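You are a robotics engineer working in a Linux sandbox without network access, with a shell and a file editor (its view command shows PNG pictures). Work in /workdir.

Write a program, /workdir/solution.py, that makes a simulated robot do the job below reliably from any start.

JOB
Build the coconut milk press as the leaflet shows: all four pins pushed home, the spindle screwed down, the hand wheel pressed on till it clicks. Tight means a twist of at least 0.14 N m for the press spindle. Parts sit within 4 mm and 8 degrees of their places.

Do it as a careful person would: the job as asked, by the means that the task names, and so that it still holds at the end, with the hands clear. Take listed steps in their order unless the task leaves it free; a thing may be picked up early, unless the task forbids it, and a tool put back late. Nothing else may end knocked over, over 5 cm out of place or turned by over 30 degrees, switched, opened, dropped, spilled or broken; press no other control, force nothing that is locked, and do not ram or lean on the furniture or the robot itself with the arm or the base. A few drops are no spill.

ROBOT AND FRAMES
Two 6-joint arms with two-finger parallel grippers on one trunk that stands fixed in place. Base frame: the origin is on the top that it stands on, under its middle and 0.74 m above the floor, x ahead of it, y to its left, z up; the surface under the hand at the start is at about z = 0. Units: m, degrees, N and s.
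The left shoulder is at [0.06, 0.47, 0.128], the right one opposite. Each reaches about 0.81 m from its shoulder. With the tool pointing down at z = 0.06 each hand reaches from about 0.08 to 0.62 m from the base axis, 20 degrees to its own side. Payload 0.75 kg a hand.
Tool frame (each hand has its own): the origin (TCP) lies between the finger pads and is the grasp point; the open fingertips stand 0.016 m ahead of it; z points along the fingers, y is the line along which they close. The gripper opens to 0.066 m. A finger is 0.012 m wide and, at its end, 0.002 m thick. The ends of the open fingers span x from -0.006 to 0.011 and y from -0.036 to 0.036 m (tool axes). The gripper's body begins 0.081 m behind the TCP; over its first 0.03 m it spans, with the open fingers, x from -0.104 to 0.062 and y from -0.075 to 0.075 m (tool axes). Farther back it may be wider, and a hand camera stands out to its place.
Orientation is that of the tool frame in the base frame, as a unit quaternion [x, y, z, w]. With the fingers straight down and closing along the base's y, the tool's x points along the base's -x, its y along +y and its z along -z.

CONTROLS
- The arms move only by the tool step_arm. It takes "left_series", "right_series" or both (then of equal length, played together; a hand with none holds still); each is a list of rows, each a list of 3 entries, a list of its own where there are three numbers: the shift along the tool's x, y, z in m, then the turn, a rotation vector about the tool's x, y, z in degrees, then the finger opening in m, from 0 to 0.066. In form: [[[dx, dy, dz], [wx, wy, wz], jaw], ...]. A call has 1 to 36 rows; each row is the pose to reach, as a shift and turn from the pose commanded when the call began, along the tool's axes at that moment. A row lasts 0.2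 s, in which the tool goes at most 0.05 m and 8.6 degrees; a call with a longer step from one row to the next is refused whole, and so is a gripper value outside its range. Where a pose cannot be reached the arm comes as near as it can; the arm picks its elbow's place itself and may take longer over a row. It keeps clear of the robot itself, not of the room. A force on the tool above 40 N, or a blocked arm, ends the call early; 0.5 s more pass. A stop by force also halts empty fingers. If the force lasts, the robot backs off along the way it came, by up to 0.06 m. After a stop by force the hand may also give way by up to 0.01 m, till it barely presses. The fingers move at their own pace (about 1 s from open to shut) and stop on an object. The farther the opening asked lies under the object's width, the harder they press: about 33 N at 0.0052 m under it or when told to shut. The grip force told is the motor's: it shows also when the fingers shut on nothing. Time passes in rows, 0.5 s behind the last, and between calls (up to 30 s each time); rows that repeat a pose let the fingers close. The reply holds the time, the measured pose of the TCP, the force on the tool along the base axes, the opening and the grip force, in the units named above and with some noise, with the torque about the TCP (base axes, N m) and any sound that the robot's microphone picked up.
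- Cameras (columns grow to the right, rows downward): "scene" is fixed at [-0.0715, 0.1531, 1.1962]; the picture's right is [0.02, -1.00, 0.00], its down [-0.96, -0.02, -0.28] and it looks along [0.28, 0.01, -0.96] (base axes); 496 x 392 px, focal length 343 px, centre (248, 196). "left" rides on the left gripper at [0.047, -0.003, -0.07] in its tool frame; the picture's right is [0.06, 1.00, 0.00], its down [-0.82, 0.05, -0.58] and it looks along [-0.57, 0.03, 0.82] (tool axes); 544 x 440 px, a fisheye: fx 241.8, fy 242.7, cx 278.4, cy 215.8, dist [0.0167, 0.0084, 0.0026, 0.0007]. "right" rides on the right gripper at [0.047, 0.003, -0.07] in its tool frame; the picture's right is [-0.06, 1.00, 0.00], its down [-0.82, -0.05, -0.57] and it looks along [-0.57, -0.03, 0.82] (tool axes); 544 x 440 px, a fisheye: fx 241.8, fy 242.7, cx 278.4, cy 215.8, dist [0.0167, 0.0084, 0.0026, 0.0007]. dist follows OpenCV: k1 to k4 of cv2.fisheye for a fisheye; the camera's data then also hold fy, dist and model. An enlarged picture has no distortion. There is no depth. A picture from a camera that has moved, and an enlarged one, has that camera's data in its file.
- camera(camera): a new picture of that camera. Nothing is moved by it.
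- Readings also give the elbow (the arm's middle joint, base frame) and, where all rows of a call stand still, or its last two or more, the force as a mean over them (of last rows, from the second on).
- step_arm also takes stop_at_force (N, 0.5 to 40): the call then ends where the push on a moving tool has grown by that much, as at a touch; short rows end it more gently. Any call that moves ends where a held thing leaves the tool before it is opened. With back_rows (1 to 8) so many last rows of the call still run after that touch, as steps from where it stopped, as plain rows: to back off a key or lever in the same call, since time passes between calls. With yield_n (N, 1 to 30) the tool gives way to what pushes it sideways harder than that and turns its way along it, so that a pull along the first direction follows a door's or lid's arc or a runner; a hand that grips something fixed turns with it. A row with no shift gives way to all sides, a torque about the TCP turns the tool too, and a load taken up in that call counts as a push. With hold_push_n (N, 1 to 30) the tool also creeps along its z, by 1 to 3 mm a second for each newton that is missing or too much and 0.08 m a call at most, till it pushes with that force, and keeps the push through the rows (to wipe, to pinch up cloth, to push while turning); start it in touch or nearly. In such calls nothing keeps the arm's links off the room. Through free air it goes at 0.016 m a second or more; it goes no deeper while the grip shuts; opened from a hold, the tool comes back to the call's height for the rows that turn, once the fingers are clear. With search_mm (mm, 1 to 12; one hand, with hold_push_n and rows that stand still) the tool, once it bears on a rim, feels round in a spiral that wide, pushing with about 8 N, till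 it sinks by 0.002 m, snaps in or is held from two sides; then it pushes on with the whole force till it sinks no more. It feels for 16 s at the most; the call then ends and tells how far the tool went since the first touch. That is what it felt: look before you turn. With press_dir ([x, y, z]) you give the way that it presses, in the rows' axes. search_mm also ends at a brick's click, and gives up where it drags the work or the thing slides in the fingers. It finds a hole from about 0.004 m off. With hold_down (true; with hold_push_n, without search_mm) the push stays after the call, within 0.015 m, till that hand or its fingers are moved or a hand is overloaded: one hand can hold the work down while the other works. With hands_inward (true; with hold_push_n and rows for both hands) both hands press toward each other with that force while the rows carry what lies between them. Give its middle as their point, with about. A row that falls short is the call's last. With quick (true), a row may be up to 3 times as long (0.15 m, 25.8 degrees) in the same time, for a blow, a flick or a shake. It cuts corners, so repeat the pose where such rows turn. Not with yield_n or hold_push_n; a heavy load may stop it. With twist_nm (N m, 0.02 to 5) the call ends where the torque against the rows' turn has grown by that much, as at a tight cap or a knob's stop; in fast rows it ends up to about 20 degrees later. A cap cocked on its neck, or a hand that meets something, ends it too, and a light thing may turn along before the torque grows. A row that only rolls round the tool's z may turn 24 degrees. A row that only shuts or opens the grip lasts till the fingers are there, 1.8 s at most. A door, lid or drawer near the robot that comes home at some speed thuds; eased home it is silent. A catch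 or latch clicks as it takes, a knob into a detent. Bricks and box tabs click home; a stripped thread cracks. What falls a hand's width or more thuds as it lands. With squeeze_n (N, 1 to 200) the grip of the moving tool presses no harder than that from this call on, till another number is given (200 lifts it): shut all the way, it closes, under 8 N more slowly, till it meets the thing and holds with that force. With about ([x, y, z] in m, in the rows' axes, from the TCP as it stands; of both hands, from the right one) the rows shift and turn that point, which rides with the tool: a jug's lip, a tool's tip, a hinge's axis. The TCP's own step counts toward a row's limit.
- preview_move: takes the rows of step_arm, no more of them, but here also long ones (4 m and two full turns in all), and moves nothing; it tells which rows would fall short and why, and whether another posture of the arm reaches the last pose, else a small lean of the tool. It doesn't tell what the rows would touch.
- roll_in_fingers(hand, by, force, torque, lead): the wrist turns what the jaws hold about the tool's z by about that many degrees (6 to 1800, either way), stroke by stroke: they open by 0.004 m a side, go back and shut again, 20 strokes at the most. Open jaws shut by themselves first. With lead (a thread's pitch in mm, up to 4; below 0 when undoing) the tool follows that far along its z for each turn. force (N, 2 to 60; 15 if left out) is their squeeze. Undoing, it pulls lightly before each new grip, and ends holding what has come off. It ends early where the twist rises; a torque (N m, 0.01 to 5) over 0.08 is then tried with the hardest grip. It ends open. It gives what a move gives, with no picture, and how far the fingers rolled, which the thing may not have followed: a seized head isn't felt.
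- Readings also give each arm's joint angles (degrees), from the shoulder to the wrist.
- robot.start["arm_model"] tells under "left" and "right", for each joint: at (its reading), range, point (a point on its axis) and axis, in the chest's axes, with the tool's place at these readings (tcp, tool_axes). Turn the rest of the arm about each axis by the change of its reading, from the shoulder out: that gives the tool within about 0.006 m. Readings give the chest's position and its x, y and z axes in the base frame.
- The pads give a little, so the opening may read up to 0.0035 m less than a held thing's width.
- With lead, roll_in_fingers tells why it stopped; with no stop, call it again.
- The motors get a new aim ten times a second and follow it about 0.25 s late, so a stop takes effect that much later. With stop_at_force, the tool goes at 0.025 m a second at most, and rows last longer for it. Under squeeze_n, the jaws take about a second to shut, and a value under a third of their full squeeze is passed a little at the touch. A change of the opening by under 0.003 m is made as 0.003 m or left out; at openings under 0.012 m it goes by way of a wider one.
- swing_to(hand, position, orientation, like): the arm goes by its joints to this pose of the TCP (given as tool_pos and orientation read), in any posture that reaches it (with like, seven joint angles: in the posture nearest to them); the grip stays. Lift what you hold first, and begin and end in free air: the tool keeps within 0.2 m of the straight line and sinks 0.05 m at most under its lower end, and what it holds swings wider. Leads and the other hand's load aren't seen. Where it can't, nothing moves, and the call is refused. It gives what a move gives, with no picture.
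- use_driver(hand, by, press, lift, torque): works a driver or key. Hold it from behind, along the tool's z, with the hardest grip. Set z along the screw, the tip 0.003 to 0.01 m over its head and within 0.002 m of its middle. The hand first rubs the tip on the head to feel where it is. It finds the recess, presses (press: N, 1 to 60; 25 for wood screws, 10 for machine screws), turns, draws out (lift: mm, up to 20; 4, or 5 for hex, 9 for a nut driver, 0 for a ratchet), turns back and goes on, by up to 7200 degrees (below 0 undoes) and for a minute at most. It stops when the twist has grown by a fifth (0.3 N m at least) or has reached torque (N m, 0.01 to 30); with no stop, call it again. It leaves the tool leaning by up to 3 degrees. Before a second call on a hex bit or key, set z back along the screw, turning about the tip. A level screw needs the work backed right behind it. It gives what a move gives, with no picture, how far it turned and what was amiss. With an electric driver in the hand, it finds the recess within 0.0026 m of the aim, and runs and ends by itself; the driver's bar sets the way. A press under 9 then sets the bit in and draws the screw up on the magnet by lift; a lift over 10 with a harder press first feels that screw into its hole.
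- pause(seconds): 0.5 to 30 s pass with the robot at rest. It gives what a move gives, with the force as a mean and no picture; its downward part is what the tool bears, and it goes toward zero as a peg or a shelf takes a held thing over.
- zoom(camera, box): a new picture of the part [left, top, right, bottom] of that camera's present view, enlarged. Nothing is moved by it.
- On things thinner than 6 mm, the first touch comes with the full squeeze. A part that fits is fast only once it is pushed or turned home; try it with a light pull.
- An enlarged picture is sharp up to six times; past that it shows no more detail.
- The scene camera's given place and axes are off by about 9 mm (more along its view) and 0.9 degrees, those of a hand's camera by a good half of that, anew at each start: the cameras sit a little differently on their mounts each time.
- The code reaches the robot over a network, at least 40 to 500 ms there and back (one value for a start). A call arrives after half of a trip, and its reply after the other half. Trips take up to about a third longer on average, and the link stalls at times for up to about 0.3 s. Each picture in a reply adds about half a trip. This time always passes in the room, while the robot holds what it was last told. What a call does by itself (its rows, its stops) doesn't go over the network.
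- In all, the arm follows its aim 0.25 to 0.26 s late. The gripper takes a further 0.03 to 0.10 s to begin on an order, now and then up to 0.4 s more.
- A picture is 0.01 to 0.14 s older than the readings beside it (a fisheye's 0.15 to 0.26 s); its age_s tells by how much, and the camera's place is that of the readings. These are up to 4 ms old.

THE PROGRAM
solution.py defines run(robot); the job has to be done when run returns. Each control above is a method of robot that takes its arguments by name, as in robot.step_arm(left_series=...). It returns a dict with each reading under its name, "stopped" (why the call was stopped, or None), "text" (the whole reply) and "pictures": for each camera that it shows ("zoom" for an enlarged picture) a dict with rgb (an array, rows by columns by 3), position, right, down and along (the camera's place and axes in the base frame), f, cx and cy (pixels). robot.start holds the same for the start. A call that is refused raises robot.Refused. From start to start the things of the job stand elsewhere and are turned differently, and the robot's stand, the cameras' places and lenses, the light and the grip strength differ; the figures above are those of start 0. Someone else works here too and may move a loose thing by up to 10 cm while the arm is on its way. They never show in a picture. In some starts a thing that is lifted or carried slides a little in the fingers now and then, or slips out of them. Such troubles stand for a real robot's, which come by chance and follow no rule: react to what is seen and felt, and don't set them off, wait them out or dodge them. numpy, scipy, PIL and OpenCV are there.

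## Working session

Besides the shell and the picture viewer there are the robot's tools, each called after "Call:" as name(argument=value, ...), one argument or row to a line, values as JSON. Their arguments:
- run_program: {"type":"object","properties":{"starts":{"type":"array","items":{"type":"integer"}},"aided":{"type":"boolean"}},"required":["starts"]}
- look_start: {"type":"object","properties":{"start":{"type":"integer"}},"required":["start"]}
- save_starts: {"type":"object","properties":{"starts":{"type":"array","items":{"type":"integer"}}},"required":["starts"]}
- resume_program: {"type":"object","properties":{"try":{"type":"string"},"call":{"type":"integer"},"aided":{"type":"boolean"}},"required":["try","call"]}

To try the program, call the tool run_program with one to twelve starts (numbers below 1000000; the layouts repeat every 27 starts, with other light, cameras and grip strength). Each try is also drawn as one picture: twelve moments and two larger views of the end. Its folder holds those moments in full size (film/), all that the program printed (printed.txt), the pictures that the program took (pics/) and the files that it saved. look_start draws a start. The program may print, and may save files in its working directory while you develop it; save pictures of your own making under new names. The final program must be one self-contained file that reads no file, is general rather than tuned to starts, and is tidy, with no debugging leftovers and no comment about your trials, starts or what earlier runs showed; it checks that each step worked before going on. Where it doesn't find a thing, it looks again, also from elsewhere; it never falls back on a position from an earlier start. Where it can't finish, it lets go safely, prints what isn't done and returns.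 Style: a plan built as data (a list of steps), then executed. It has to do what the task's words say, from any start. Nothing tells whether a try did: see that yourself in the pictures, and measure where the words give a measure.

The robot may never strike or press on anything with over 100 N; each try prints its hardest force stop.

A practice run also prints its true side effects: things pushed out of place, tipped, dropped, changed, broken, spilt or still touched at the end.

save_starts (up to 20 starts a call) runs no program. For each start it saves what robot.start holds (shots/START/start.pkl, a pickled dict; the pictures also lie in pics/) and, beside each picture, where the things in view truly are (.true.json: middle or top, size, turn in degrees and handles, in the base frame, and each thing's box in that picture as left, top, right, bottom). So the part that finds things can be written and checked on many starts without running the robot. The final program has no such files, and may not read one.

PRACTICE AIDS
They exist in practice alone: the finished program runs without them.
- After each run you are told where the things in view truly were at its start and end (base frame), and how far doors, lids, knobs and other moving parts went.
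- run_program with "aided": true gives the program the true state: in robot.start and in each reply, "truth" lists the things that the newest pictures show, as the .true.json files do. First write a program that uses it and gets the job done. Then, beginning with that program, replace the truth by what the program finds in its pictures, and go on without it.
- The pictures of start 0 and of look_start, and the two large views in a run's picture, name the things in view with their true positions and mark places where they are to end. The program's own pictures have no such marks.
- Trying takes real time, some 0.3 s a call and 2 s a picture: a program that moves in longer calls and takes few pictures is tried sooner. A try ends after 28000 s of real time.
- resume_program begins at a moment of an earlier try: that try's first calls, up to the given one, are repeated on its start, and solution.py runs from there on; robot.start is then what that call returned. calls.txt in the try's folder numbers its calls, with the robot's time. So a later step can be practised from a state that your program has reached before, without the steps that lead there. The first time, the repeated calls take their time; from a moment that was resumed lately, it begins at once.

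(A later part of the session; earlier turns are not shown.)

```bash
cd /workdir; cat src/l_fit.py
```

```text
# ---------------------------------------------------------------- choosing how to move a part

def moved(pose, vector):
    return frame(None, vector) @ pose


def push(way, newtons):
    return np.r_[way * newtons, 0, 0, 0]


class Seat:
    """A place for a part: `pose` in the frame of `host`; lengths in mm.

    The hand takes the part `depth` far in along `way`, with `play` to either side and its point `lead` first.
    It lets go `short` of the place, and the rest of the way is pressed or screwed.
    """

    def __init__(self, host, pose, depth, play, way=-EZ, lead=0.0, short=0.0, force=4.0):
        self.host, self.offset, self.heading, self.force = host, pose, np.array(way), force
        self.depth, self.play, self.lead, self.short = depth * MM, play * MM, lead * MM, short * MM

    def way(self, bench):
        return bench.pose(self.host)[:3, :3] @ self.heading

    def home(self, bench):
        return bench.pose(self.host) @ self.offset

    def pose(self, bench):
        return moved(self.home(bench), -self.short * self.way(bench))


class Hop:
    """One move of a part: the hand takes it by `grasp` and leaves it in the seat, turned by `like`."""

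    def __init__(self, name, hand, grasp, seat, like, cost):
        self.name, self.hand, self.grasp, self.seat, self.like, self.cost = name, hand, grasp, seat, like, cost


def standoffs(kind, grasps):
    """How far behind each grasp the hand has to be to be clear of the part."""
    backs = np.array([0.035, 0.05, 0.065, 0.08, 0.1])
    poses = grasps[:, None] @ np.array([shift(z=-back) for back in backs])
    room = Obstacles([(kind.shape, np.eye(4))], floor=-1.0).room(poses, hand_balls(kind.jaw))
    return backs[np.minimum((room < 0.012).sum(1), len(backs) - 1)]


class Planner:
    """Chooses hands, grasps and, where one grasp won't do, a spot on the bench to take a new one."""

    def __init__(self, bench):
        self.bench, self.shunned = bench, []

    def costs(self, hand, tools, obstacles, balls, least=1.5 * MM):
        """The awkwardness of tool poses, more so for those that have given trouble."""
        cost = awkwardness(hand, tools, obstacles, balls, least)
        for other, tool in self.shunned:
            near = np.linalg.norm(tools[..., :3, 3] - tool[:3, 3], axis=-1) < 0.02
            cost += 2.0 * (other == hand) * near * ((tools[..., :3, :3] * tool[:3, :3]).sum((-1, -2)) > 2.8)
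        return cost

    def grasp_costs(self, hand, name, poses, grasps, rise):
        """The cost of each grasp (columns) of the part at each of the poses (rows)."""
        kind = self.bench.things[name]
        obstacles, balls = self.bench.obstacles(hand, [name], False), hand_balls(kind.jaw)
        tools = poses[:, None] @ grasps
        cost = self.costs(hand, tools, obstacles, balls)
        i, j = np.nonzero(np.isfinite(cost))
        if len(i):
            behind = tools[i, j].copy()
            behind[:, :3, 3] -= behind[:, :3, 2] * standoffs(kind, grasps)[j, None]
            for there in (behind, (behind + tools[i, j]) / 2, moved(tools[i, j], rise)):
                cost[i, j] += 0.2 * awkwardness(hand, there, obstacles, balls)
        return cost

    def free_spots(self, name):
        """Resting poses of the part on free parts of the bench."""
        kind, obstacles = self.bench.things[name], self.bench.obstacles('left', [name], False)
        obstacles.floor = -1.0
        rest = min(kind.rests, key=lambda rest: abs(abs(rest[2, 2]) - abs(self.bench.pose(name)[2, 2])))
        yaws = [0] if kind.period(rest) == 1 else range(0, 360, 45)
        poses = np.array([shift(x, y) @ turn(EZ, yaw) @ rest for x in np.arange(0.1, 0.56, 0.03)
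                          for y in np.arange(-0.25, 0.6, 0.03) for yaw in yaws])
        poses = poses[obstacles.room(poses, kind.skin) > 0.015]
        middle = np.abs(poses[:, 1, 3] - (self.bench.pose(name)[1, 3] + 0.1) / 4) + 0.5 * np.abs(poses[:, 0, 3] - 0.25)
        return poses[np.argsort(middle + DICE.uniform(0, 0.15, len(poses)))[:90]]

    def direct(self, name, seat, out):
        """Each hand's best hop straight into the seat, and its costs of each grasp at the start and at the end."""
        kind, bench = self.bench.things[name], self.bench
        likes, spin = seat.pose(bench) @ kind.turns, kind.levelling(bench.pose(name))
        starts, ends, hops = {}, {}, []
        for hand in SIDE:
            starts[hand] = self.grasp_costs(hand, name, (bench.pose(name) @ spin)[None], kind.grasps, out)[0]
            into = self.grasp_costs(hand, name, likes[:1] if kind.round else likes, kind.grasps,
                                    -seat.way(bench) * (seat.depth + 0.025))
            into = 1.5 * (into[0, np.array(kind.turned)] if kind.round else into)
            total, ends[hand] = starts[hand] + into, into.min(0)
            like, grasp = np.unravel_index(total.argmin(), total.shape)
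            hops.append(Hop(name, hand, spin @ kind.grasps[grasp], seat, kind.turns[like] @ inv(spin), total[like, grasp]))
        return hops, starts, ends

    def relayed(self, name, starts, ends):
        """Each hand's best hop to a free spot, from where a second hop leads on."""
        kind, spots = self.bench.things[name], self.free_spots(name)
        spin, onward, hops = kind.levelling(self.bench.pose(name)), np.full(len(spots), np.inf), []

        def at_spots(hand, costs):
            useful = [i for i in np.argsort(costs)[:120] if np.isfinite(costs[i])] or [0]
            return self.grasp_costs(hand, name, spots, kind.grasps[useful], 0.04 * EZ) + costs[useful], useful

        for hand in SIDE if len(spots) else ():
            onward = np.minimum(onward, at_spots(hand, ends[hand])[0].min(1))
        for hand in SIDE if len(spots) else ():
            total, useful = at_spots(hand, starts[hand])
            total += onward[:, None] + 3.0
            spot, grasp = np.unravel_index(total.argmin(), total.shape)
            hops.append(Hop(name, hand, spin @ kind.grasps[useful[grasp]], Seat(None, spots[spot], 3, 4), inv(spin), total[spot, grasp]))
        return hops

    def next_hop(self, outs, seat):
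        """The first move of the easiest way of one of these parts, each with its way out, into the seat."""
        options = {name: self.direct(name, seat, out) for name, out in outs.items()}
        hops = [hop for option in options.values() for hop in option[0]]
        if min(hop.cost for hop in hops) > 5.0:
            for name in sorted(options, key=lambda name: min(map(np.min, options[name][1].values())))[:2]:
                hops += self.relayed(name, *options[name][1:])
        hop = min(hops, key=lambda hop: hop.cost)
        log('hops', [(h.name, h.hand[0], h.seat.host, round(float(h.cost), 1)) for h in hops if np.isfinite(h.cost)], 'tilt %.0f' % angle(hop.grasp[:3, 2], -EZ))  # dev
        if not np.isfinite(hop.cost):
            raise Trouble('no grasp brings the %s to its place' % hop.name)
        return hop

    def way_down(self, name, hand):
        """The hop that leaves a part, as it is held, on a free spot."""
        kind, grasp = self.bench.things[name], inv(self.bench.belief.value[name])
        spots = self.free_spots(name)
        cost = self.grasp_costs(hand, name, spots, kind.turns @ grasp, 0.04 * EZ)
        if not np.isfinite(cost).any():
            raise Trouble('there is no spot to put the %s down' % name)
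        spot, like = np.unravel_index(cost.argmin(), cost.shape)
        return Hop(name, hand, grasp, Seat(None, spots[spot], 3, 4), kind.turns[like], cost[spot, like])


# ---------------------------------------------------------------- taking a part and putting it in its place

SEARCH = [(0, 0), (0, 0), (0.8, 0), (-0.4, 0.7), (-0.4, -0.7), (-1.2, 0), (0.6, 1), (0.6, -1)]


def own_doubt(kind, millimetres, degrees):
    """A doubt in the part's own axes that leaves a round part's turn about its axis alone."""
    return doubt(millimetres, np.array([degrees, degrees, 0.01 if kind.round else degrees]))


class Fitter:
    """Brings parts into their seats, checks them there, and clears up after trouble."""

    def __init__(self, robot):
        self.bench = Bench(robot)
        self.belief, self.scout, self.planner = self.bench.belief, Scout(self.bench), Planner(self.bench)
        self.left_in, self.filled = {}, {}
        self.retreats, self.venture = {}, None

    # ---- taking

    def way_out(self, name):
        """The shift that frees a part from where it lies."""
        seat = self.left_in.get(name)
        if seat is None or self.offset(name, seat)[0] > 0.02:
            return 0.045 * EZ
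        return -seat.way(self.bench) * max(seat.depth + seat.short - self.offset(name, seat)[1] + 0.02, 0.02)

    def sight(self, hop, millimetres):
        """Looks at the part from the hand; tells where to grip it, or forgets it if it isn't there."""
        bench, kind = self.bench, self.bench.things[hop.name]
        jolt = kind.resting_doubt(bench.pose(hop.name), millimetres, millimetres)
        if not (bench.inspect(hop.hand, hop.name, jolt) or bench.inspect(hop.hand, hop.name, 4 * jolt)):
            self.scout.distrust(hop.name)
            raise Trouble('the %s is not where it was' % hop.name)
        return self.reachable(hop, bench.pose(hop.name) @ hop.grasp)

    def reachable(self, hop, tool):
        bench = self.bench
        obstacles, balls = bench.obstacles(hop.hand, [hop.name], False), hand_balls(bench.things[hop.name].jaw)
        if leeway(bench.arms[hop.hand].solve(tool)) < -5 or obstacles.room(tool, balls) < -2.5 * MM:
            raise Trouble('the hand has no room with the %s as it is now' % hop.name)
        return tool

    def pick(self, hop):
        bench, name, hand = self.bench, hop.name, hop.hand
        arm, kind, out = bench.arms[hand], bench.things[name], self.way_out(name)
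        back = shift(z=-standoffs(kind, hop.grasp[None])[0])
        self.venture = hand, bench.pose(name) @ hop.grasp
        bench.park(OTHER[hand])
        arm.jaw = OPEN
        bench.go(hand, arm.solve(bench.pose(name) @ hop.grasp @ back))
        grasp = self.sight(hop, 8)
        arm.jaw, self.retreats[hand] = kind.jaw, (grasp @ back, kind.jaw)
        arm.line(grasp @ back)
        arm.line(grasp @ shift(z=-0.024))
        grasp = self.sight(hop, 3)
        arm.settle(grasp @ shift(z=-0.022), PAD, 1.0 * MM, 3)
        arm.line(grasp, 0.008)
        arm.settle(grasp, PAD, 0.8 * MM, 3)
        log('at grasp', six(inv(grasp) @ arm.pose))  # dev
        arm.grip(0.0)
        log('gripped', arm.width, bench.link.reply[hand + '_grasp_force'])  # dev
        if not self.grips(name, hand):
            self.belief.loosen(name, kind.resting_doubt(bench.pose(name), 5, 5))
            raise Trouble('the hand missed the %s' % name)
        self.belief.hang(name, hand)
        self.left_in.pop(name, None)
        self.retreats[hand] = moved(arm.pose, out), kind.jaw
        arm.line(moved(arm.pose, out), 0.01)
        del self.retreats[hand]
        self.look_in_hand(name, hand, 1.2, 2.5)
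        log('in hand', six(hop.grasp @ self.belief.value[name]), arm.width)  # dev

    def grips(self, name, hand):
        width = self.bench.things[name].width
        return max(0.3 * width, width - 0.006) < self.bench.arms[hand].width < width + 0.006

    def slide(self, name, millimetres, degrees):
        """The covariance of a held part's shift between the pads and its turn about them."""
        link = adjoint(inv(self.belief.value[name]) @ frame(None, PAD))
        link[5] *= not self.bench.things[name].round
        return link @ doubt(millimetres * np.array([1, 0.6, 1]), degrees) @ link.T

    def look_in_hand(self, name, hand, millimetres=0.3, degrees=0.5):
        self.belief.loosen(name, self.slide(name, millimetres, degrees))
        if not self.grips(name, hand):
            raise Trouble('the %s is not in the hand' % name)
        if not self.bench.inspect(hand, name, self.slide(name, 4, 5)):
            self.bench.inspect(hand, name, self.slide(name, 9, 14))

    # ---- putting

    def seated_tool(self, hop):
        """The tool's pose when the part, as it is held now, is in its seat."""
        kind, held = self.bench.things[hop.name], self.belief.value[hop.name]
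        goal = hop.seat.pose(self.bench) @ hop.like
        if kind.round:
            goal = kind.nearest(goal, goal @ hop.grasp @ held)
        return goal @ inv(held)

    def lead(self, hop):
        """The point of the part that enters first, in the tool frame."""
        return carry(self.belief.value[hop.name], inv(hop.like)[:3] @ np.r_[0, 0, hop.seat.lead, 1])

    def depth_left(self, hop):
        lead = self.lead(hop)
        off = carry(self.seated_tool(hop), lead) - carry(self.bench.pose(hop.hand), lead)
        log('     off', -off / MM, self.bench.link.reply[hop.hand + '_wrist_force'])  # dev
        return off @ hop.seat.way(self.bench)

    def line_up(self, hop, millimetres, degrees):
        self.look_in_hand(hop.name, hop.hand, millimetres, degrees)
        if hop.seat.host:
            self.bench.inspect(hop.hand, hop.seat.host)
        self.reachable(hop, self.seated_tool(hop))

    def enter(self, hop, aside):
        """Lines the part up before the seat's mouth and feels it in; tells whether it went in."""
        arm, seat, way = self.bench.arms[hop.hand], hop.seat, hop.seat.way(self.bench)
        arm.line(moved(self.seated_tool(hop), -way * (seat.depth + 0.007)), 0.008)
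        self.line_up(hop, 0.2, 0.3)
        mouth, lead = moved(self.seated_tool(hop), aside - way * seat.depth), self.lead(hop)
        arm.settle(moved(mouth, -way * 0.002), lead, max(0.3 * seat.play, 0.45 * MM))
        log('hover', aside / MM), self.depth_left(hop)  # dev
        for _ in range(4):
            arm.nudge(moved(mouth, way * min(0.004, seat.depth)), lead)
            if self.depth_left(hop) < seat.depth - min(0.003, seat.depth - 0.002):
                self.look_in_hand(hop.name, hop.hand, 0.3, 1.0)
                return self.depth_left(hop) < seat.depth - min(0.0025, seat.depth - 0.002)
        return False

    def lower(self, hop):
        """Takes the part the rest of the way; tells whether it got there."""
        arm, seat, way = self.bench.arms[hop.hand], hop.seat, hop.seat.way(self.bench)
        left, stuck = self.depth_left(hop), 0
        while left > MM and stuck < (4 if left > 0.002 else 1):
            step = min(0.012, left + 0.001)
            goal = moved(self.seated_tool(hop), -way * (left - step))
            if stuck > 1:
                arm.stir(moved(goal, -way * step), way, 0.6 * stuck * MM, seat.force)
            else:
                arm.line(goal, 0.004, push(way, stuck * seat.force / 2))
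            before, left = left, self.depth_left(hop)
            stuck = stuck + 1 if before - left < 0.3 * step else 0
        return left < 0.0025

    def let_go(self, hop):
        name, hand = hop.name, hop.hand
        arm, kind = self.bench.arms[hand], self.bench.things[name]
        arm.relax()
        self.retreats[hand] = arm.pose @ shift(z=-standoffs(kind, inv(self.belief.value[name])[None])[0]), kind.jaw
        self.belief.hang(name, None)
        self.belief.loosen(name, own_doubt(kind, 1.0, 1.5))
        self.left_in[name] = hop.seat
        arm.grip(kind.jaw)
        arm.line(self.retreats.pop(hand)[0], 0.012)
        arm.grip(OPEN)

    def put(self, hop):
        bench, hand, seat = self.bench, hop.hand, hop.seat
        arm, way = bench.arms[hand], seat.way(bench)
        self.venture = hand, self.reachable(hop, self.seated_tool(hop))
        before = moved(self.seated_tool(hop), -way * (seat.depth + 0.025))
        bench.go(hand, arm.solve(before))
        self.retreats[hand] = before, bench.things[hop.name].jaw
        self.line_up(hop, 0.3, 0.5)
        across = np.linalg.svd(way[None])[2][1:]
        for aside in SEARCH:
            if self.enter(hop, seat.play * np.array(aside) @ across) and self.lower(hop):
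                return self.let_go(hop)
        raise Trouble('the %s does not go in' % hop.name)

    # ---- checking

    def offset(self, name, seat):
        """How far the part lies beside its place and short of it, and by how many degrees it is turned."""
        kind, pose, way = self.bench.things[name], self.bench.pose(name), seat.way(self.bench)
        home = kind.nearest(seat.home(self.bench), pose)
        off = carry(home, kind.shape.middle) - carry(pose, kind.shape.middle)
        log('   offset', name, -off / MM, '%.1f deg' % gap(home, pose)[1])  # dev
        return norm(off - (off @ way) * way), off @ way, gap(home, pose)[1]

    def sits(self, name, seat, hand, short, jolt):
        """Tells whether the part is in its seat, at most `short` of its place; it gets a second and a third look."""
        bench, seen = self.bench, 0
        for look in range(3):
            hand = bench.visit(name) if look or hand is None else hand
            if seat.host:
                bench.inspect(hand, seat.host)
            if bench.inspect(hand, name, jolt):
                aside, left, degrees = self.offset(name, seat)
                slack = 2 if left > 0.01 else 1
                if aside < 3.3 * MM * slack and -3 * MM < left < short and degrees < 6 * slack:
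                    return True
                seen += 1
                if seen == 2:
                    break
        if not seen:
            bench.forget(name)
        return False

    def fit(self, kind, seat):
        """Brings a part of this kind into the seat, and checks it there."""
        for _ in range(4):
            self.scout.review()
            names = [name for name in kind.names if name in self.scout.loose()]
            names = [name for name in names if self.left_in.get(name) is seat] or names
            if not names:
                raise Trouble('the %s is not to be found' % kind.name)
            hop = self.planner.next_hop({name: self.way_out(name) for name in names}, seat)
            self.pick(hop)
            self.put(hop)
            if hop.seat is seat:
                return self.accept(hop.name, seat, hop.hand)
            self.bench.inspect(hop.hand, hop.name, own_doubt(kind, 3, 5))
        raise Trouble('the %s gets no nearer to its place' % kind.name)

    def accept(self, name, seat, hand):
        kind = self.bench.things[name]
        if not self.sits(name, seat, hand, seat.short + 3 * MM, own_doubt(kind, 3, 5)):
            raise Trouble('the %s does not sit in its place' % name)
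        pose = self.bench.pose(name)
        self.belief.relabel(name, min(kind.turns, key=lambda like: gap(pose @ like, seat.home(self.bench))[1]))
        self.filled[seat] = name
        self.scout.settled.add(name)

    # ---- after trouble

    def recover(self):
        """Leaves both hands empty and in free air."""
        self.planner.shunned += [self.venture] if self.venture else []
        self.venture = None
        for hand, arm in self.bench.arms.items():
            for name in self.bench.held(hand):
                if not self.grips(name, hand):
                    self.bench.forget(name)
            if hand in self.retreats:
                pose, jaw = self.retreats.pop(hand)
                if not self.bench.held(hand):
                    arm.grip(jaw)
                arm.line(pose, 0.008)
            for name in self.bench.held(hand):
                self.look_in_hand(name, hand, 2, 3)
                self.put(self.planner.way_down(name, hand))
```

```bash
cd /workdir; cat src/a_geom.py src/f_plan.py src/h_kinds.py
```

```text
import collections
import contextlib

import cv2
import numpy as np
from scipy import ndimage
from scipy.sparse.csgraph import dijkstra
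from scipy.spatial import cKDTree
from scipy.spatial.transform import Rotation

MM = 0.001
EX, EY, EZ = np.eye(3)


# ---------------------------------------------------------------- frames

def rot(vector):
    """The rotation matrix of a rotation vector in radians."""
    return cv2.Rodrigues(np.asarray(vector, float))[0]


def rotvec(matrix):
    return Rotation.from_matrix(matrix[:3, :3]).as_rotvec()


def frame(rotation=None, place=(0, 0, 0)):
    result = np.eye(4)
    if rotation is not None:
        result[:3, :3] = rotation
    result[:3, 3] = place
    return result


def shift(x=0.0, y=0.0, z=0.0):
    return frame(None, (x, y, z))


def turn(axis, degrees):
    return frame(rot(np.asarray(axis, float) * np.radians(degrees)))


def twist(six):
    """The frame of a shift (m) and a rotation vector (radians)."""
    return frame(rot(six[3:6]), six[:3])


def untwist(pose):
    return np.r_[pose[:3, 3], rotvec(pose)]


def inv(pose):
    return frame(pose[:3, :3].T, -pose[:3, :3].T @ pose[:3, 3])


def carry(pose, points):
    return np.asarray(points, float) @ pose[:3, :3].T + pose[:3, 3]


def unit(vector):
    vector = np.asarray(vector, float)
    return vector / (np.linalg.norm(vector, axis=-1, keepdims=True) + 1e-12)


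def norm(vector):
    return float(np.linalg.norm(vector))


def angle(a, b):
    """The angle between two directions in degrees."""
    return float(np.degrees(np.arccos(np.clip(unit(a) @ unit(b), -1, 1))))


def wrap(degrees, period=360.0):
    return (degrees + period / 2) % period - period / 2


def heading(vector):
    return float(np.degrees(np.arctan2(vector[1], vector[0])))


def swing(a, b):
    """The shortest rotation that takes direction a to direction b."""
    axis = np.cross(unit(a), unit(b))
    if norm(axis) < 1e-9:
        axis = np.cross(a, EX if abs(unit(a)[0]) < 0.9 else EY)
    return rot(unit(axis) * np.radians(angle(a, b)))


def blend(a, b, part):
    return frame(a[:3, :3] @ rot(rotvec(inv(a) @ b) * part), a[:3, 3] + (b[:3, 3] - a[:3, 3]) * part)


def gap(a, b):
    """How far two frames lie apart: metres and degrees."""
    return norm(a[:3, 3] - b[:3, 3]), float(np.degrees(norm(rotvec(inv(a) @ b))))


def skew(v):
    return np.array([[0, -v[2], v[1]], [v[2], 0, -v[0]], [-v[1], v[0], 0]], float)


def adjoint(pose):
    """Turns a small twist in the frame `pose` into the same twist in its parent frame."""
    r = pose[:3, :3]
    return np.block([[r, skew(pose[:3, 3]) @ r], [np.zeros((3, 3)), r]])


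def doubt(millimetres, degrees, axes=None):
    """The covariance of a pose from its deviations along and about `axes` (its own if None)."""
    cov = np.diag(np.r_[np.ones(3) * millimetres * MM, np.ones(3) * np.radians(degrees)] ** 2)
    if axes is None:
        return cov
    a = adjoint(frame(axes[:3, :3]))
    return a @ cov @ a.T


# ---------------------------------------------------------------- keeping clear of things

FAR = 0.06
FINGER_BALLS = np.array([(-3.7, 1.3, 15, 2.3), (6.5, 1.3, 15, 2.3), (-3, 3.5, 7, 3.5), (7, 3.5, 7, 3.5),
                         (-6, 6, -3, 5), (8, 6, -3, 5), (-10, 11, -18, 8), (10, 11, -18, 8), (-16, 15, -40, 12),
                         (16, 15, -40, 12), (-8, 16, -62, 13), (8, 16, -62, 13)]) * MM
PALM_BALLS = np.array([(x, y, -85, 15) for x in (-8, 8) for y in (-63, -38, -13, 13, 38, 63)]
                      + [(x, y, z, 18) for x, z in ((-82, -120), (-101, -111)) for y in (-10, 10)]
                      + [(50, 0, -82, 13), (30, 0, -86, 9), (-24, 0, -110, 25), (-5, 0, -112, 24), (-57, 0, -123, 15),
                         (0, 0, -155, 42), (0, 0, -198, 38)]) * MM
RAIL_ENDS, RAIL_BERTH = np.array([(0, -63, -85), (0, 63, -85)]) * MM, 0.143
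LINK_BALLS = {1: [(0, 0, 0.17), (0, 0, 0.24), (0.03, 0, 0.3)], 2: [(0, 0, z) for z in (0, 0.06, 0.12, 0.18, 0.24)]}


def hand_balls(width):
    """Balls (x, y, z, radius) in the tool frame that fill the hand."""
    return np.vstack([PALM_BALLS] + [(FINGER_BALLS + (0, width / 2, 0, 0)) * (1, side, 1, 1) for side in (-1, 1)])


def carry_all(poses, points):
    return points @ np.swapaxes(poses[..., :3, :3], -1, -2) + poses[..., None, :3, 3]


SQUARE, TALLEST = 0.01, 0.27
SQUARES = np.moveaxis(np.mgrid[-0.1:0.9:SQUARE, -0.9:1.0:SQUARE, 0:1], 0, -1)[:, :, 0]


class Clutter:
    """What stands on the bench without a known shape, as a height over each of its squares."""

    def __init__(self, heights):
        self.heights = heights  # dev
        free = np.arange(0.001, 0.6, SQUARE) > heights[..., None]
        self.field = (ndimage.distance_transform_edt(free).astype(np.float32) - 0.7) * SQUARE

    def distance(self, points):
        return ndimage.map_coordinates(self.field, (points - SQUARES[0, 0]).T / SQUARE, order=1, mode='nearest')


class Obstacles:
    """The bench, things of known shape on it, and unknown clutter."""

    def __init__(self, bodies, clutter=None, floor=0.0, mount=np.eye(4)):
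        self.bodies, self.clutter, self.floor, self.mount = bodies, clutter, floor, mount

    def distance(self, points):
        result = np.minimum(points[:, 2] - self.floor, 2 * FAR)
        if self.clutter is not None:
            result = np.minimum(result, self.clutter.distance(points))
        x, y, z = np.ascontiguousarray(points.T)
        for shape, pose in self.bodies:
            corners = carry(pose, shape.corners)
            low, high = corners.min(0) - FAR, corners.max(0) + FAR
            i = np.flatnonzero((x > low[0]) & (x < high[0]) & (y > low[1]) & (y < high[1]) & (z < high[2]))
            if len(i):
                result[i] = np.minimum(result[i], shape.distance(carry(inv(pose), points[i])))
        return result

    def room(self, poses, balls):
        """The free room round balls that ride with each pose."""
        points = carry_all(poses, balls[:, :3])
        return (self.distance(points.reshape(-1, 3)).reshape(points.shape[:-1]) - balls[:, 3]).min(-1)

    def arm_room(self, hand, q, balls):
        frames = self.mount @ chain(hand, q)
        links = [self.room(frames[:, k], np.c_[spots, np.full(len(spots), 0.045)]) for k, spots in LINK_BALLS.items()]
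        rail = np.linalg.norm(carry_all(frames[:, 6], RAIL_ENDS) - shoulder(hand), axis=2).min(1) - RAIL_BERTH
        return np.min(links + [rail, self.room(frames[:, 6], balls)], axis=0)


def joint_length(hand, a, b):
    """A rough measure of how far the arm's parts travel between postures, in metres."""
    return np.linalg.norm((a - b) * np.radians([0.45, 0.45, 0.4, 0.22, 0.25, 0.1]), axis=-1)


def find_way(hand, start, goal, obstacles, balls, margin=0.022):
    """Postures from start to goal between which straight joint moves keep clear; None if there are none."""
    ends = np.array([start, goal])
    places, rooms = tool_at(hand, ends)[:, :3, 3], obstacles.arm_room(hand, ends, balls)

    def clear(q):
        away = np.linalg.norm(tool_at(hand, q)[:, None, :3, 3] - places, axis=2)
        return obstacles.arm_room(hand, q, balls) >= np.minimum((rooms + 0.12 * away).min(1) - 2 * MM, margin)

    def free(a, b):
        return clear(np.linspace(a, b, int(joint_length(hand, a, b) / 0.012) + 3)).all()

    if free(start, goal):
        return ends
    for count, spread in ((60, 1.0), (200, 2.0), (500, 3.5)):
        part = DICE.choice([0, 1, 0, 1, 0.25, 0.5, 0.75], count)[:, None]
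        tools = tool_at(hand, start + (goal - start) * part + DICE.normal(size=(count, 6)) * spread * (4, 0, 0, 6, 8, 10))
        inward = (shoulder(hand) - tools[:, :3, 3]) * (1, 1, 0) * DICE.uniform(-0.05, 0.25 * spread, (count, 1)).clip(None, 0.6)
        tools[:, :3, 3] += inward + EZ * DICE.uniform(0, 0.25, (count, 1))
        nodes = posture(hand, tools)
        nodes = nodes[leeway(nodes) > 0]
        nodes = np.vstack([ends, nodes[clear(nodes)]]) if len(nodes) else ends
        lengths = joint_length(hand, nodes[:, None], nodes) + 0.08
        lengths[0, 1] = lengths[1, 0] = np.inf
        checked = set()
        for _ in range(count + 60):
            before = dijkstra(lengths, indices=1, return_predecessors=True)[1]
            if before[0] < 0:
                break
            way = [0]
            while way[-1] != 1:
                way.append(before[way[-1]])
            for i, j in zip(way, way[1:]):
                if (i, j) not in checked and not free(nodes[i], nodes[j]):
                    lengths[i, j] = lengths[j, i] = np.inf
                    break
                checked |= {(i, j), (j, i)}
            else:
                return nodes[way]
    return None


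def awkwardness(hand, tools, obstacles, balls, least=1.5 * MM):
    """What speaks against each tool pose; infinite where it is out of reach or too close to something."""
    shape, tools = tools.shape[:-2], tools.reshape(-1, 4, 4)
    q = posture(hand, inv(obstacles.mount) @ tools)
    spare = leeway(q)
    cost = np.full(len(q), np.inf)
    i = np.flatnonzero((spare > 0) & (tools[:, 2, 2] < 0.1))
    if len(i):
        room = obstacles.arm_room(hand, q[i], balls)
        tilt = np.degrees(np.arccos(np.clip(-tools[i, 2, 2], -1, 1)))
        cost[i] = np.where(room < least, np.inf, (tilt / 45) ** 2 + 0.5 * (q[i, 3] / 120) ** 2 + 0.3 * (q[i, 5] / 150) ** 2
                           + 2 * np.exp(-spare[i] / 7) + 2 * np.exp(-np.maximum(room, 0) / 0.007)
                           + 5 * np.exp((22 - q[i, 2]) / 16) + 5 * tools[i, 2, 1] ** 2)
    return cost.reshape(shape)


# ---------------------------------------------------------------- how each part lies and is held

DOWN = np.diag([-1.0, 1, -1, 1])
PAD = np.array([0, 0, 9]) * MM
ALL_ROUND = np.array([turn(EZ, yaw) for yaw in range(0, 360, 15)])
HALF_ROUND = ALL_ROUND[::12]
SLIGHT = (0, 10, 20, 30, 40, 50)


def pinches(y, z, tilts, turns, shy=0.0):
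    """Tool poses whose pads close along y on a point of a part, tilted from its -z about y, for each turn."""
    tilts = sorted({sign * tilt for tilt in tilts for sign in (-1, 1)})
    return np.array([spin @ shift(0, y * MM, z * MM) @ turn(EY, tilt) @ DOWN @ flip @ frame(None, -PAD - shy * MM * EZ)
                     for spin in turns for tilt in tilts for flip in HALF_ROUND])


def lying(shape, rotation):
    """The shape's pose on the bench, turned like this, with its middle over the origin."""
    x, y, _ = carry(rotation, shape.middle)
    return shift(-x, -y, -carry(rotation, shape.corners)[:, 2].min()) @ rotation


class Kind:
    """A sort of thing: the turns that leave it the same, its resting poses and its grasps.

    `width` is the mm between the pads and `spare` what they open beyond it on each side. A match counts from
    the quality `least` on, and from `sure` on where nothing is known of its place. It stands turned within `span`.
    `heft` is what a metre between the pads and its middle adds to the cost of a grasp.
    """

    def __init__(self, name, shape, turns, rests, grasps=None, width=0.0, spare=0.0, count=1, least=0.32, sure=0.5,
                 span=360, heft=0.0):
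        self.name, self.shape, self.turns, self.grasps = name, shape, turns, grasps
        self.least, self.sure, self.span, self.heft = least, sure, span, heft
        self.names = [name] if count == 1 else ['%s %d' % (name, k + 1) for k in range(count)]
        self.rests = [lying(shape, rest) for rest in rests]
        self.width, self.jaw = width * MM, min((width + 2 * spare) * MM, OPEN)
        self.round = len(turns) == len(ALL_ROUND)
        self.skin = np.pad(shape.skin(), ((0, 0), (0, 1)))
        if self.round:
            def flat(poses):
                return (poses * (1, 1, 1, 30)).reshape(len(poses), -1)
            self.turned = [cKDTree(flat(grasps)).query(flat(spin @ grasps))[1] for spin in turns]

    def strain(self, grasps):
        return self.heft * np.linalg.norm(grasps[:, :3] @ np.r_[PAD, 1] - self.shape.middle, axis=1)

    def period(self, pose):
        """The least turn about the upright after which it looks the same in this pose; 1 if every turn will do."""
        if self.round:
            return 1 if abs(pose[2, 2]) > 0.99 else 360
        return 360 // sum((pose @ like @ inv(pose))[2, 2] > 0.99 for like in self.turns)

    def alike(self, pose, other):
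        there = self.nearest(other, pose)
        return gap(pose, there)[1] < 25 and norm(carry(pose, self.shape.middle) - carry(there, self.shape.middle)) < 0.014

    def laid(self, pose, rest):
        """The resting pose that is most like this pose."""
        r = pose[:3, :3] @ rest[:3, :3].T
        yaw = heading((r[0, 0] + r[1, 1], r[1, 0] - r[0, 1]))
        return shift(*carry(pose, self.shape.middle)[:2]) @ turn(EZ, yaw) @ rest

    def resting_doubt(self, pose, millimetres, degrees):
        """The covariance of a pose that is unsure only in how it is shifted and turned on the bench."""
        link = adjoint(inv(pose) @ frame(None, carry(pose, self.shape.middle)))
        degrees = 0.01 if self.period(pose) == 1 else degrees
        return link @ doubt(np.array([millimetres, millimetres, 0.3]), np.array([0.1, 0.1, degrees])) @ link.T

    def levelling(self, pose):
        """The turn about its axis that brings a round part's y level, if it lies."""
        if self.round and abs(pose[2, 2]) < 0.9:
            return turn(EZ, heading(-pose[2, :2]))
        return np.eye(4)

    def nearest(self, goal, pose):
        """That one of the goal's like poses to which the part has to turn least."""
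        if self.round:
            return frame(swing(pose[:3, 2], goal[:3, 2]) @ pose[:3, :3], goal[:3, 3])
        return min(goal @ self.turns, key=lambda like: gap(like, pose)[1])


STANDING, ON_SIDE = np.eye(4), turn(EY, 90)
END_FOR_END = np.concatenate([HALF_ROUND, HALF_ROUND @ shift(z=172 * MM) @ turn(EX, 180)])
KINDS = {kind.name: kind for kind in (
    Kind('base', BASE, ALL_ROUND[:1], [STANDING]),
    Kind('leaflet', LEAFLET, ALL_ROUND[:1], [turn(EY, 31)], span=70),
    Kind('holder', HOLDER, ALL_ROUND[:1], [STANDING], sure=0.62),
    Kind('beam', BEAM, HALF_ROUND, [STANDING],
         pinches(0, 18, SLIGHT[:5], [shift(y=y * MM) @ turn(EZ, 90) for y in range(-45, 46, 15)]), 50, 5, sure=0.6, heft=50),
    Kind('rest', REST, ALL_ROUND[:1], [STANDING], sure=0.38),
    Kind('pin', PIN, ALL_ROUND, [turn(EY, 95.2)],
         np.concatenate([pinches(0, 9, range(70, 146, 5), ALL_ROUND[:12], 3), pinches(0, 8, range(50, 66, 5), ALL_ROUND[:12], 5)]),
         18, 4.5, count=4, least=0.22),
    Kind('upright', UPRIGHT, END_FOR_END, [STANDING, ON_SIDE, turn(EX, 90)],
         pinches(0, 120, SLIGHT + (60, 70), np.concatenate([END_FOR_END[::2], END_FOR_END[::2] @ turn(EZ, 90)])), 28, 10, count=2),
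    Kind('pan', PAN, ALL_ROUND[:1], [STANDING], pinches(50.45, 19, SLIGHT, np.delete(ALL_ROUND, range(4, 9), 0)), 3.1, 7),
    Kind('disc', DISC, ALL_ROUND, [STANDING], pinches(0, 23.5, SLIGHT, ALL_ROUND[:12]), 13, 9),
    Kind('plunger', PLUNGER, ALL_ROUND, [STANDING], pinches(0, 56, SLIGHT, ALL_ROUND[:12]), 28, 8),
    Kind('wheel', WHEEL, ALL_ROUND[::3], [STANDING], pinches(0, 23, SLIGHT[:5], ALL_ROUND[:12:3]), 56, 5, sure=0.45),
    Kind('sleeve', SLEEVE, ALL_ROUND, [STANDING], pinches(38, 50, SLIGHT, ALL_ROUND), 3, 7, sure=0.45),
    Kind('cup', CUP, ALL_ROUND, [STANDING], pinches(0, 23, SLIGHT, ALL_ROUND[:12]), 52.5, 7, sure=0.39),
    Kind('spindle', SPINDLE, ALL_ROUND, [turn(EY, 80.6)], pinches(0, 64, range(0, 91, 10), ALL_ROUND[:12]), 29.6, 8,
         least=0.25, sure=0.3))}
PIN_SLOTS = [shift(0, y * MM, 14 * MM) @ ON_SIDE for y in (-54, -18, 18, 54)]
```

```bash
cd /workdir; cat src/j_bench.py src/k_scout.py
```

```text
# ---------------------------------------------------------------- the bench and what is on it

MATCH_NOISE = doubt(0.15, 0.05)
FIXED_DOUBT = doubt(np.array([20, 20, 0.3]), np.array([0.03, 0.03, 2]))
UNSURVEYED = np.where(SQUARES[..., 0] > 0.52, TALLEST, 0.19)


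class Bench:
    """Knows where the things and the arms are, looks at them, and moves the arms between them."""

    def __init__(self, robot):
        self.belief = Belief()
        for hand in SIDE:
            self.belief.doubt_arm(hand)
        self.link = Link(robot, self.belief)
        self.arms = {hand: Arm(self.link, hand) for hand in SIDE}
        self.eyes = Eyes(self.link)
        self.things, self.imagined, self.clutter = {}, {}, Clutter(UNSURVEYED)

    def pose(self, name):
        return self.imagined[name] if name in self.imagined else self.belief.pose(name)

    @contextlib.contextmanager
    def imagining(self, poses):
        """Lets things stand elsewhere for a while, to plan ahead."""
        self.imagined = poses
        try:
            yield
        finally:
            self.imagined = {}

    def note(self, name, kind, pose, cov):
        self.things[name] = kind
        self.belief.put(name, pose, cov)

    def forget(self, name):
        self.things.pop(name, None)

    def held(self, hand):
        return [name for name in self.things if self.belief.parent[name] == hand]

    def corners(self, name):
        return carry(self.pose(name), self.things[name].shape.corners)

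    def bodies(self, but=()):
        return [(kind.shape, self.pose(name)) for name, kind in self.things.items() if name not in but]

    def arm_bodies(self, hand, width):
        frames = self.pose((hand, 'mount')) @ chain(hand, self.belief.wrist(hand)[0])
        return [(jaws(width), self.pose(hand)), (PALM, frames[6]), (FOREARM, frames[2]), (UPPER_ARM, frames[1])]

    def robot_bodies(self, view):
        bodies = [(TRUNK, np.eye(4))] + [(FOOT, frame(None, shoulder(hand) * (1, 1, 0))) for hand in SIDE]
        for hand in SIDE:
            bodies += self.arm_bodies(hand, view.widths[hand])[:1 if hand == view.camera else 4]
        return bodies

    def obstacles(self, hand, but=(), other_arm=True):
        bodies = self.bodies(list(but) + self.held(hand)) + [(TRUNK_BERTH, np.eye(4))]
        if other_arm:
            bodies += self.arm_bodies(OTHER[hand], OPEN)
        bodies += [(FOOT_BERTH, frame(None, shoulder(h) * (1, 1, 0))) for h in SIDE]
        return Obstacles(bodies, self.clutter, mount=self.pose((hand, 'mount')))

    def balls(self, hand):
        """The hand and what it holds."""
        held = [np.c_[carry(self.belief.value[name], self.things[name].skin[:, :3]), self.things[name].skin[:, 3]]
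                for name in self.held(hand)]
        return np.vstack([hand_balls(max(self.arms[hand].jaw, self.arms[hand].width))] + held)

    # ---- looking

    def observe(self, view, name, jolt=None):
        """Matches a thing in a picture and takes that in; `jolt` is the covariance of a move that it may have made."""
        camera = view.camera, 'camera'
        if name in SIDE:
            shape, others, hidden, least = jaws(view.widths[name]), [], ROBOT, 0.5
        else:
            shape, least = self.things[name].shape, self.things[name].least
            others, hidden = self.bodies([name]) + self.robot_bodies(view), FINGER
        prior = self.belief.spread(name, camera) + MATCH_NOISE
        found, jolted = match(view, self.pose(camera), shape, self.pose(name), prior, others, hidden), False
        if jolt is not None:
            other = match(view, self.pose(camera), shape, self.pose(name), prior + jolt, others, hidden)
            if other.quality > found.quality + 0.04 or found.surprise > 4.5:
                found, jolted = other, True
        good = found.quality >= least and found.surprise < 6.5
        seen(self, view, name, shape, others, hidden, found, good, jolted)  # dev
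        if good:
            self.belief.loosen(name, jolt if jolted else 0)
            self.belief.take(name, camera, found, MATCH_NOISE)
        return good

    def picture(self, camera, name, margin=0.006):
        spread = self.belief.spread(name, (camera, 'camera'))
        return self.eyes.look(camera, self.corners(name), margin + 2.5 * np.sqrt(np.trace(spread[:3, :3])))

    def inspect(self, camera, name, jolt=None):
        view = self.picture(camera, name, 0.006 if jolt is None else 0.01)
        return view is not None and self.observe(view, name, jolt)

    def shown(self, name, eye, others):
        """Points on the thing, and which of them no other body hides from the eye."""
        points = carry(self.pose(name), self.things[name].skin[:, :3])
        return points, render(eye, unit(points - eye), others)[0] > np.linalg.norm(points - eye, axis=1) - 2 * MM

    def in_view(self, view, name):
        """How much of the thing a picture should show."""
        camera = self.eyes.pose(view.camera)
        points, free = self.shown(name, camera[:3, 3], self.bodies([name]) + self.robot_bodies(view))
        return (free & view.holds(view.project(carry(inv(camera), points)))).mean()

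    # ---- going about

    def go(self, hand, goal):
        """Takes the arm to a posture by a way that keeps clear of everything."""
        arm = self.arms[hand]
        arm.regain()
        if leeway(goal) < -5:
            raise Trouble('the %s arm cannot reach that far' % hand)
        for margin in (0.022, 0.012):
            way = find_way(hand, arm.q, goal, self.obstacles(hand), self.balls(hand), margin)
            if way is not None:
                log('go', hand, len(way), goal.round(), margin)  # dev
                return arm.travel(way)
        raise Trouble('the %s arm finds no clear way' % hand)

    def park(self, hand, yaw=90):
        """Holds the hand high beside the work, turned outward by `yaw`."""
        q = posture(hand, frame(None, shoulder(hand) * (1, 1, 0)) @ turn(EZ, -yaw * SIDE[hand]) @ shift(0.24, 0, 0.33) @ DOWN)
        if np.abs(self.arms[hand].q - q).max() > 6:
            self.go(hand, q)

    def visit(self, name):
        """Takes a hand to where its camera has a fresh, open view of the thing; tells which."""
        options = []
        for hand, arm in self.arms.items():
            postures, cost = self.viewpoints(hand, self.corners(name).mean(0), 0.17, 0.3)
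            for i in np.argsort(cost)[:40]:
                eye = (tool_at(hand, postures[i]) @ self.belief.value[hand, 'camera'])[:3, 3]
                stale = np.exp(-norm(eye - self.eyes.pose(hand)[:3, 3]) / 0.08)
                options.append((0.5 * cost[i] - 6 * self.shown(name, eye, self.bodies([name]))[1].mean() + 3 * stale
                                + 2 * joint_length(hand, arm.q, postures[i]), hand, postures[i]))
        if not options:
            raise Trouble('no hand can look at the %s' % name)
        _, hand, q = min(options, key=lambda option: option[0])
        self.park(OTHER[hand])
        self.go(hand, q)
        return hand

    def viewpoints(self, hand, point, nearest, farthest, count=1500):
        """Postures with room round them from which the hand's camera sees the point clear of the fingers."""
        yaw = heading(point - shoulder(hand))
        turns = (hinge(True, yaw + DICE.uniform(-60, 60, count)) @ hinge(False, -DICE.uniform(-15, 60, count)) @ DOWN
                 @ hinge(True, DICE.normal(0, 70, count)))
        cameras = turns @ self.belief.value[hand, 'camera']
        sight = unit(cameras[:, :3, 2] - DICE.uniform(0.25, 0.5, (count, 1)) * cameras[:, :3, 1])
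        turns[:, :3, 3] = point - DICE.uniform(nearest, farthest, (count, 1)) * sight - cameras[:, :3, 3]
        cost = awkwardness(hand, turns, self.obstacles(hand, other_arm=False), self.balls(hand), 0.025)
        keep = np.isfinite(cost) & (sight[:, 2] < -0.5)
        return self.arms[hand].solve(turns[keep]), cost[keep]

    # ---- learning the arms' and cameras' errors

    def calibrate(self):
        """Each hand looks at its fingers and, from several postures, at the base."""
        views = [(self.picture('scene', 'base'), 'base')]
        self.observe(*views[0])
        for hand in SIDE:
            tips = carry(self.pose(hand), [(0, y, z) for y in (-0.045, 0.045) for z in (-0.015, 0.02)])
            views.append((self.eyes.look(hand, tips, 0.01), hand))
            self.observe(*views[-1])
            postures, cost = self.viewpoints(hand, carry(self.pose('base'), BASE.middle), 0.27, 0.42)
            postures = postures[np.argsort(cost)[:max(len(cost) * 2 // 3, 12)]]
            used, good = [], 0
            while good < 6:
                if len(used) >= min(len(postures), 12):
                    raise Trouble('the %s hand does not see the base well' % hand)
                apart = np.linalg.norm((postures[:, None] - np.array(used + [postures[0]])) * (2, 2, 2, 1, 1, 0.5), axis=2)
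                used.append(postures[apart.min(1).argmax()])
                self.go(hand, used[-1])
                view = self.picture(hand, 'base')
                if view is not None and self.observe(view, 'base'):
                    views.append((view, 'base'))
                    good += 1
            self.park(hand)
        for hand in SIDE:
            self.belief.doubt_arm(hand)
        for camera in self.eyes.given:
            self.eyes.doubt_camera(camera)
        base = self.pose('base')
        self.belief.put('base', shift(*base[:2, 3]) @ turn(EZ, heading(base[:3, 0])), FIXED_DOUBT)
        for view, name in views:
            for hand in SIDE:
                self.belief.read(hand, view.readings[hand])
            self.observe(view, name)
        self.link.note(self.link.reply)


# ---------------------------------------------------------------- keeping track of the things

WORK_AREA = np.vstack([bench_grid(0.03).reshape(-1, 3) + height * EZ for height in (0, 0.12)])
OUTLOOKS = {'left': [(0.22, 0.56, 0), (0.52, 0.56, 0), (0.55, 0.25, 0), (0.17, 0.22, 0)],
            'right': [(0.3, -0.42, 0), (0.42, -0.15, 0), (0.18, -0.05, 0)]}
FIXED = ('base', 'leaflet', 'holder')


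class Scout:
    """Finds the things on the bench, and finds them again when they have moved."""

    def __init__(self, bench):
        self.bench, self.settled, self.mistaken = bench, set(FIXED), []
        self.wanted = [name for kind in KINDS.values() for name in kind.names]
        self.strange = (SQUARES[..., 0] > 0.2) & (np.abs(SQUARES[..., 1] - 0.13) > 0.6)
        self.tops = np.full(SQUARES.shape[:2], TALLEST)

    def missing(self):
        return [name for name in self.wanted if name not in self.bench.things]

    def loose(self):
        return [name for name in self.bench.things if name not in self.settled]

    def finder(self, view):
        bench, camera = self.bench, (view.camera, 'camera')
        return Finder(view, bench.pose(camera), bench.belief.spread(camera), bench.bodies() + bench.robot_bodies(view))

    # ---- pictures of the whole bench

    def overview(self, yaw=90, detail=1.1 * MM):
        for hand in SIDE:
            self.bench.park(hand, yaw)
        return self.bench.eyes.panorama(WORK_AREA, detail)

    def outlook(self, hand, spot):
        self.bench.park(OTHER[hand])
        postures, cost = self.bench.viewpoints(hand, np.array(spot), 0.34, 0.48)
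        if not len(cost):
            return None
        self.bench.go(hand, postures[cost.argmin()])
        return self.bench.eyes.look(hand, np.array([spot]), 0.25)

    def views(self):
        """The scene camera's picture, the hands' pictures, and the scene again with the arms elsewhere."""
        yield self.overview()
        for hand, spots in OUTLOOKS.items():
            yield from filter(None, (self.outlook(hand, spot) for spot in spots))
        yield self.overview(35)
        yield self.overview(125)

    # ---- finding

    def check(self, view):
        """Forgets the loose things that the picture doesn't show where they were."""
        bench = self.bench
        for name in self.loose():
            jolt = bench.things[name].resting_doubt(bench.pose(name), 5, 6)
            if bench.in_view(view, name) > 0.65 and not (bench.observe(view, name, jolt) or bench.inspect(view.camera, name, jolt)):
                log('GONE', name)  # dev
                bench.forget(name)

    def candidates(self, finder, kind):
        """Poses that things of this kind may have, the likeliest first."""
        if kind.name == 'pin' and 'rest' in self.bench.things:
            for pose in self.bench.pose('rest') @ PIN_SLOTS:
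                if finder.tint(carry(pose, np.outer([7, 10, 13], EZ) * MM) + 4 * MM * EZ, RED) > 0.25:
                    yield pose
        finds = [(merit - 0.2 * self.doubts(kind, pose), pose) for merit, pose in finder.find(kind)]
        yield from (pose for _, pose in sorted(finds, key=lambda find: -find[0]))

    def doubts(self, kind, pose):
        """How much speaks against a find: earlier mistakes there, and a place among the other things far to the side."""
        aside = abs(carry(pose, kind.shape.middle)[1] - self.bench.pose('base')[1, 3])
        return sum(other is kind and kind.alike(pose, wrong) for other, wrong in self.mistaken) + (aside > 0.51)

    def distrust(self, name):
        self.mistaken.append((self.bench.things[name], self.bench.pose(name)))
        self.bench.forget(name)

    def search(self, finder, kind):
        """Notes those of the kind's missing things that a closer picture confirms."""
        bench, names = self.bench, [name for name in self.missing() if name in kind.names]
        for pose in self.candidates(finder, kind) if names else ():
            known = any(other is kind and kind.alike(pose, bench.pose(name)) for name, other in bench.things.items())
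            if not known and Obstacles(bench.bodies(['rest']), floor=-1.0).room(pose, kind.skin) > -0.005:
                bench.note(names[0], kind, pose, kind.resting_doubt(pose, 4, 3))
                if not bench.inspect(finder.view.camera, names[0]):
                    bench.forget(names[0])
                    continue
                log('FOUND', names[0], six(bench.pose(names[0])))  # dev
                finder.cover(kind.shape, bench.pose(names.pop(0)))
                if not names:
                    return

    def survey(self, least=1):
        """Looks from one place after another, at least so many, till nothing is missing."""
        finders = []
        for view in self.views():
            self.check(view)
            finders.append(self.finder(view))
            for kind in KINDS.values():
                self.search(finders[-1], kind)
            finders[-1].scaled.clear()
            if len(finders) >= least and not self.missing():
                break
        self.wanted = [name for name in self.wanted if name in self.bench.things or KINDS[name.split()[0]].grasps is not None]
        self.chart(finders, least > 1)

    def review(self):
        """Makes sure that the loose things still lie where they did."""
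        if self.loose():
            self.check(self.bench.eyes.panorama(np.vstack([self.bench.corners(name) for name in self.loose()])))
        if self.missing():
            self.survey()

    # ---- the unknown things and the wall

    def chart(self, finders, first):
        for finder in finders:
            for body in self.bench.bodies():
                finder.cover(*body)
            strange, tops = finder.clutter()
            self.strange, self.tops = self.strange | (strange & first), np.minimum(self.tops, tops)
        self.strange &= SQUARES[..., 0] > 0.02
        for name in self.bench.things:
            skin = carry(self.bench.pose(name), self.bench.things[name].skin[:, :3])
            self.strange &= cKDTree(skin[:, :2]).query(SQUARES[..., :2])[0] > 0.014
        self.bench.clutter = self.walled(self.strange * self.tops, self.tops)
        charted(self, finders)  # dev

    def walled(self, heights, tops):
        """The clutter of these heights, with a wall behind the last bare row of the bench."""
        last = max(np.flatnonzero((tops == 0).sum(1) > 10), default=len(tops))
        return Clutter(np.where(np.arange(len(tops))[:, None] > last + 2, 1.0, heights))

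    def begin(self):
        """Finds the base, learns the robot's errors from it, and surveys the bench."""
        bench = self.bench
        for yaw in (90, 35, 125):
            finder = self.finder(self.overview(yaw, 2.2 * MM))
            for _, pose in sorted(finder.find(KINDS['base']), key=lambda find: -find[0])[:1]:
                bench.clutter = self.walled(UNSURVEYED, finder.clutter()[1])
                bench.things.clear()
                bench.note('base', KINDS['base'], pose, FIXED_DOUBT)
                bench.calibrate()
                return self.survey(1 + sum(map(len, OUTLOOKS.values())))
        raise Trouble('the base is not to be seen')
```

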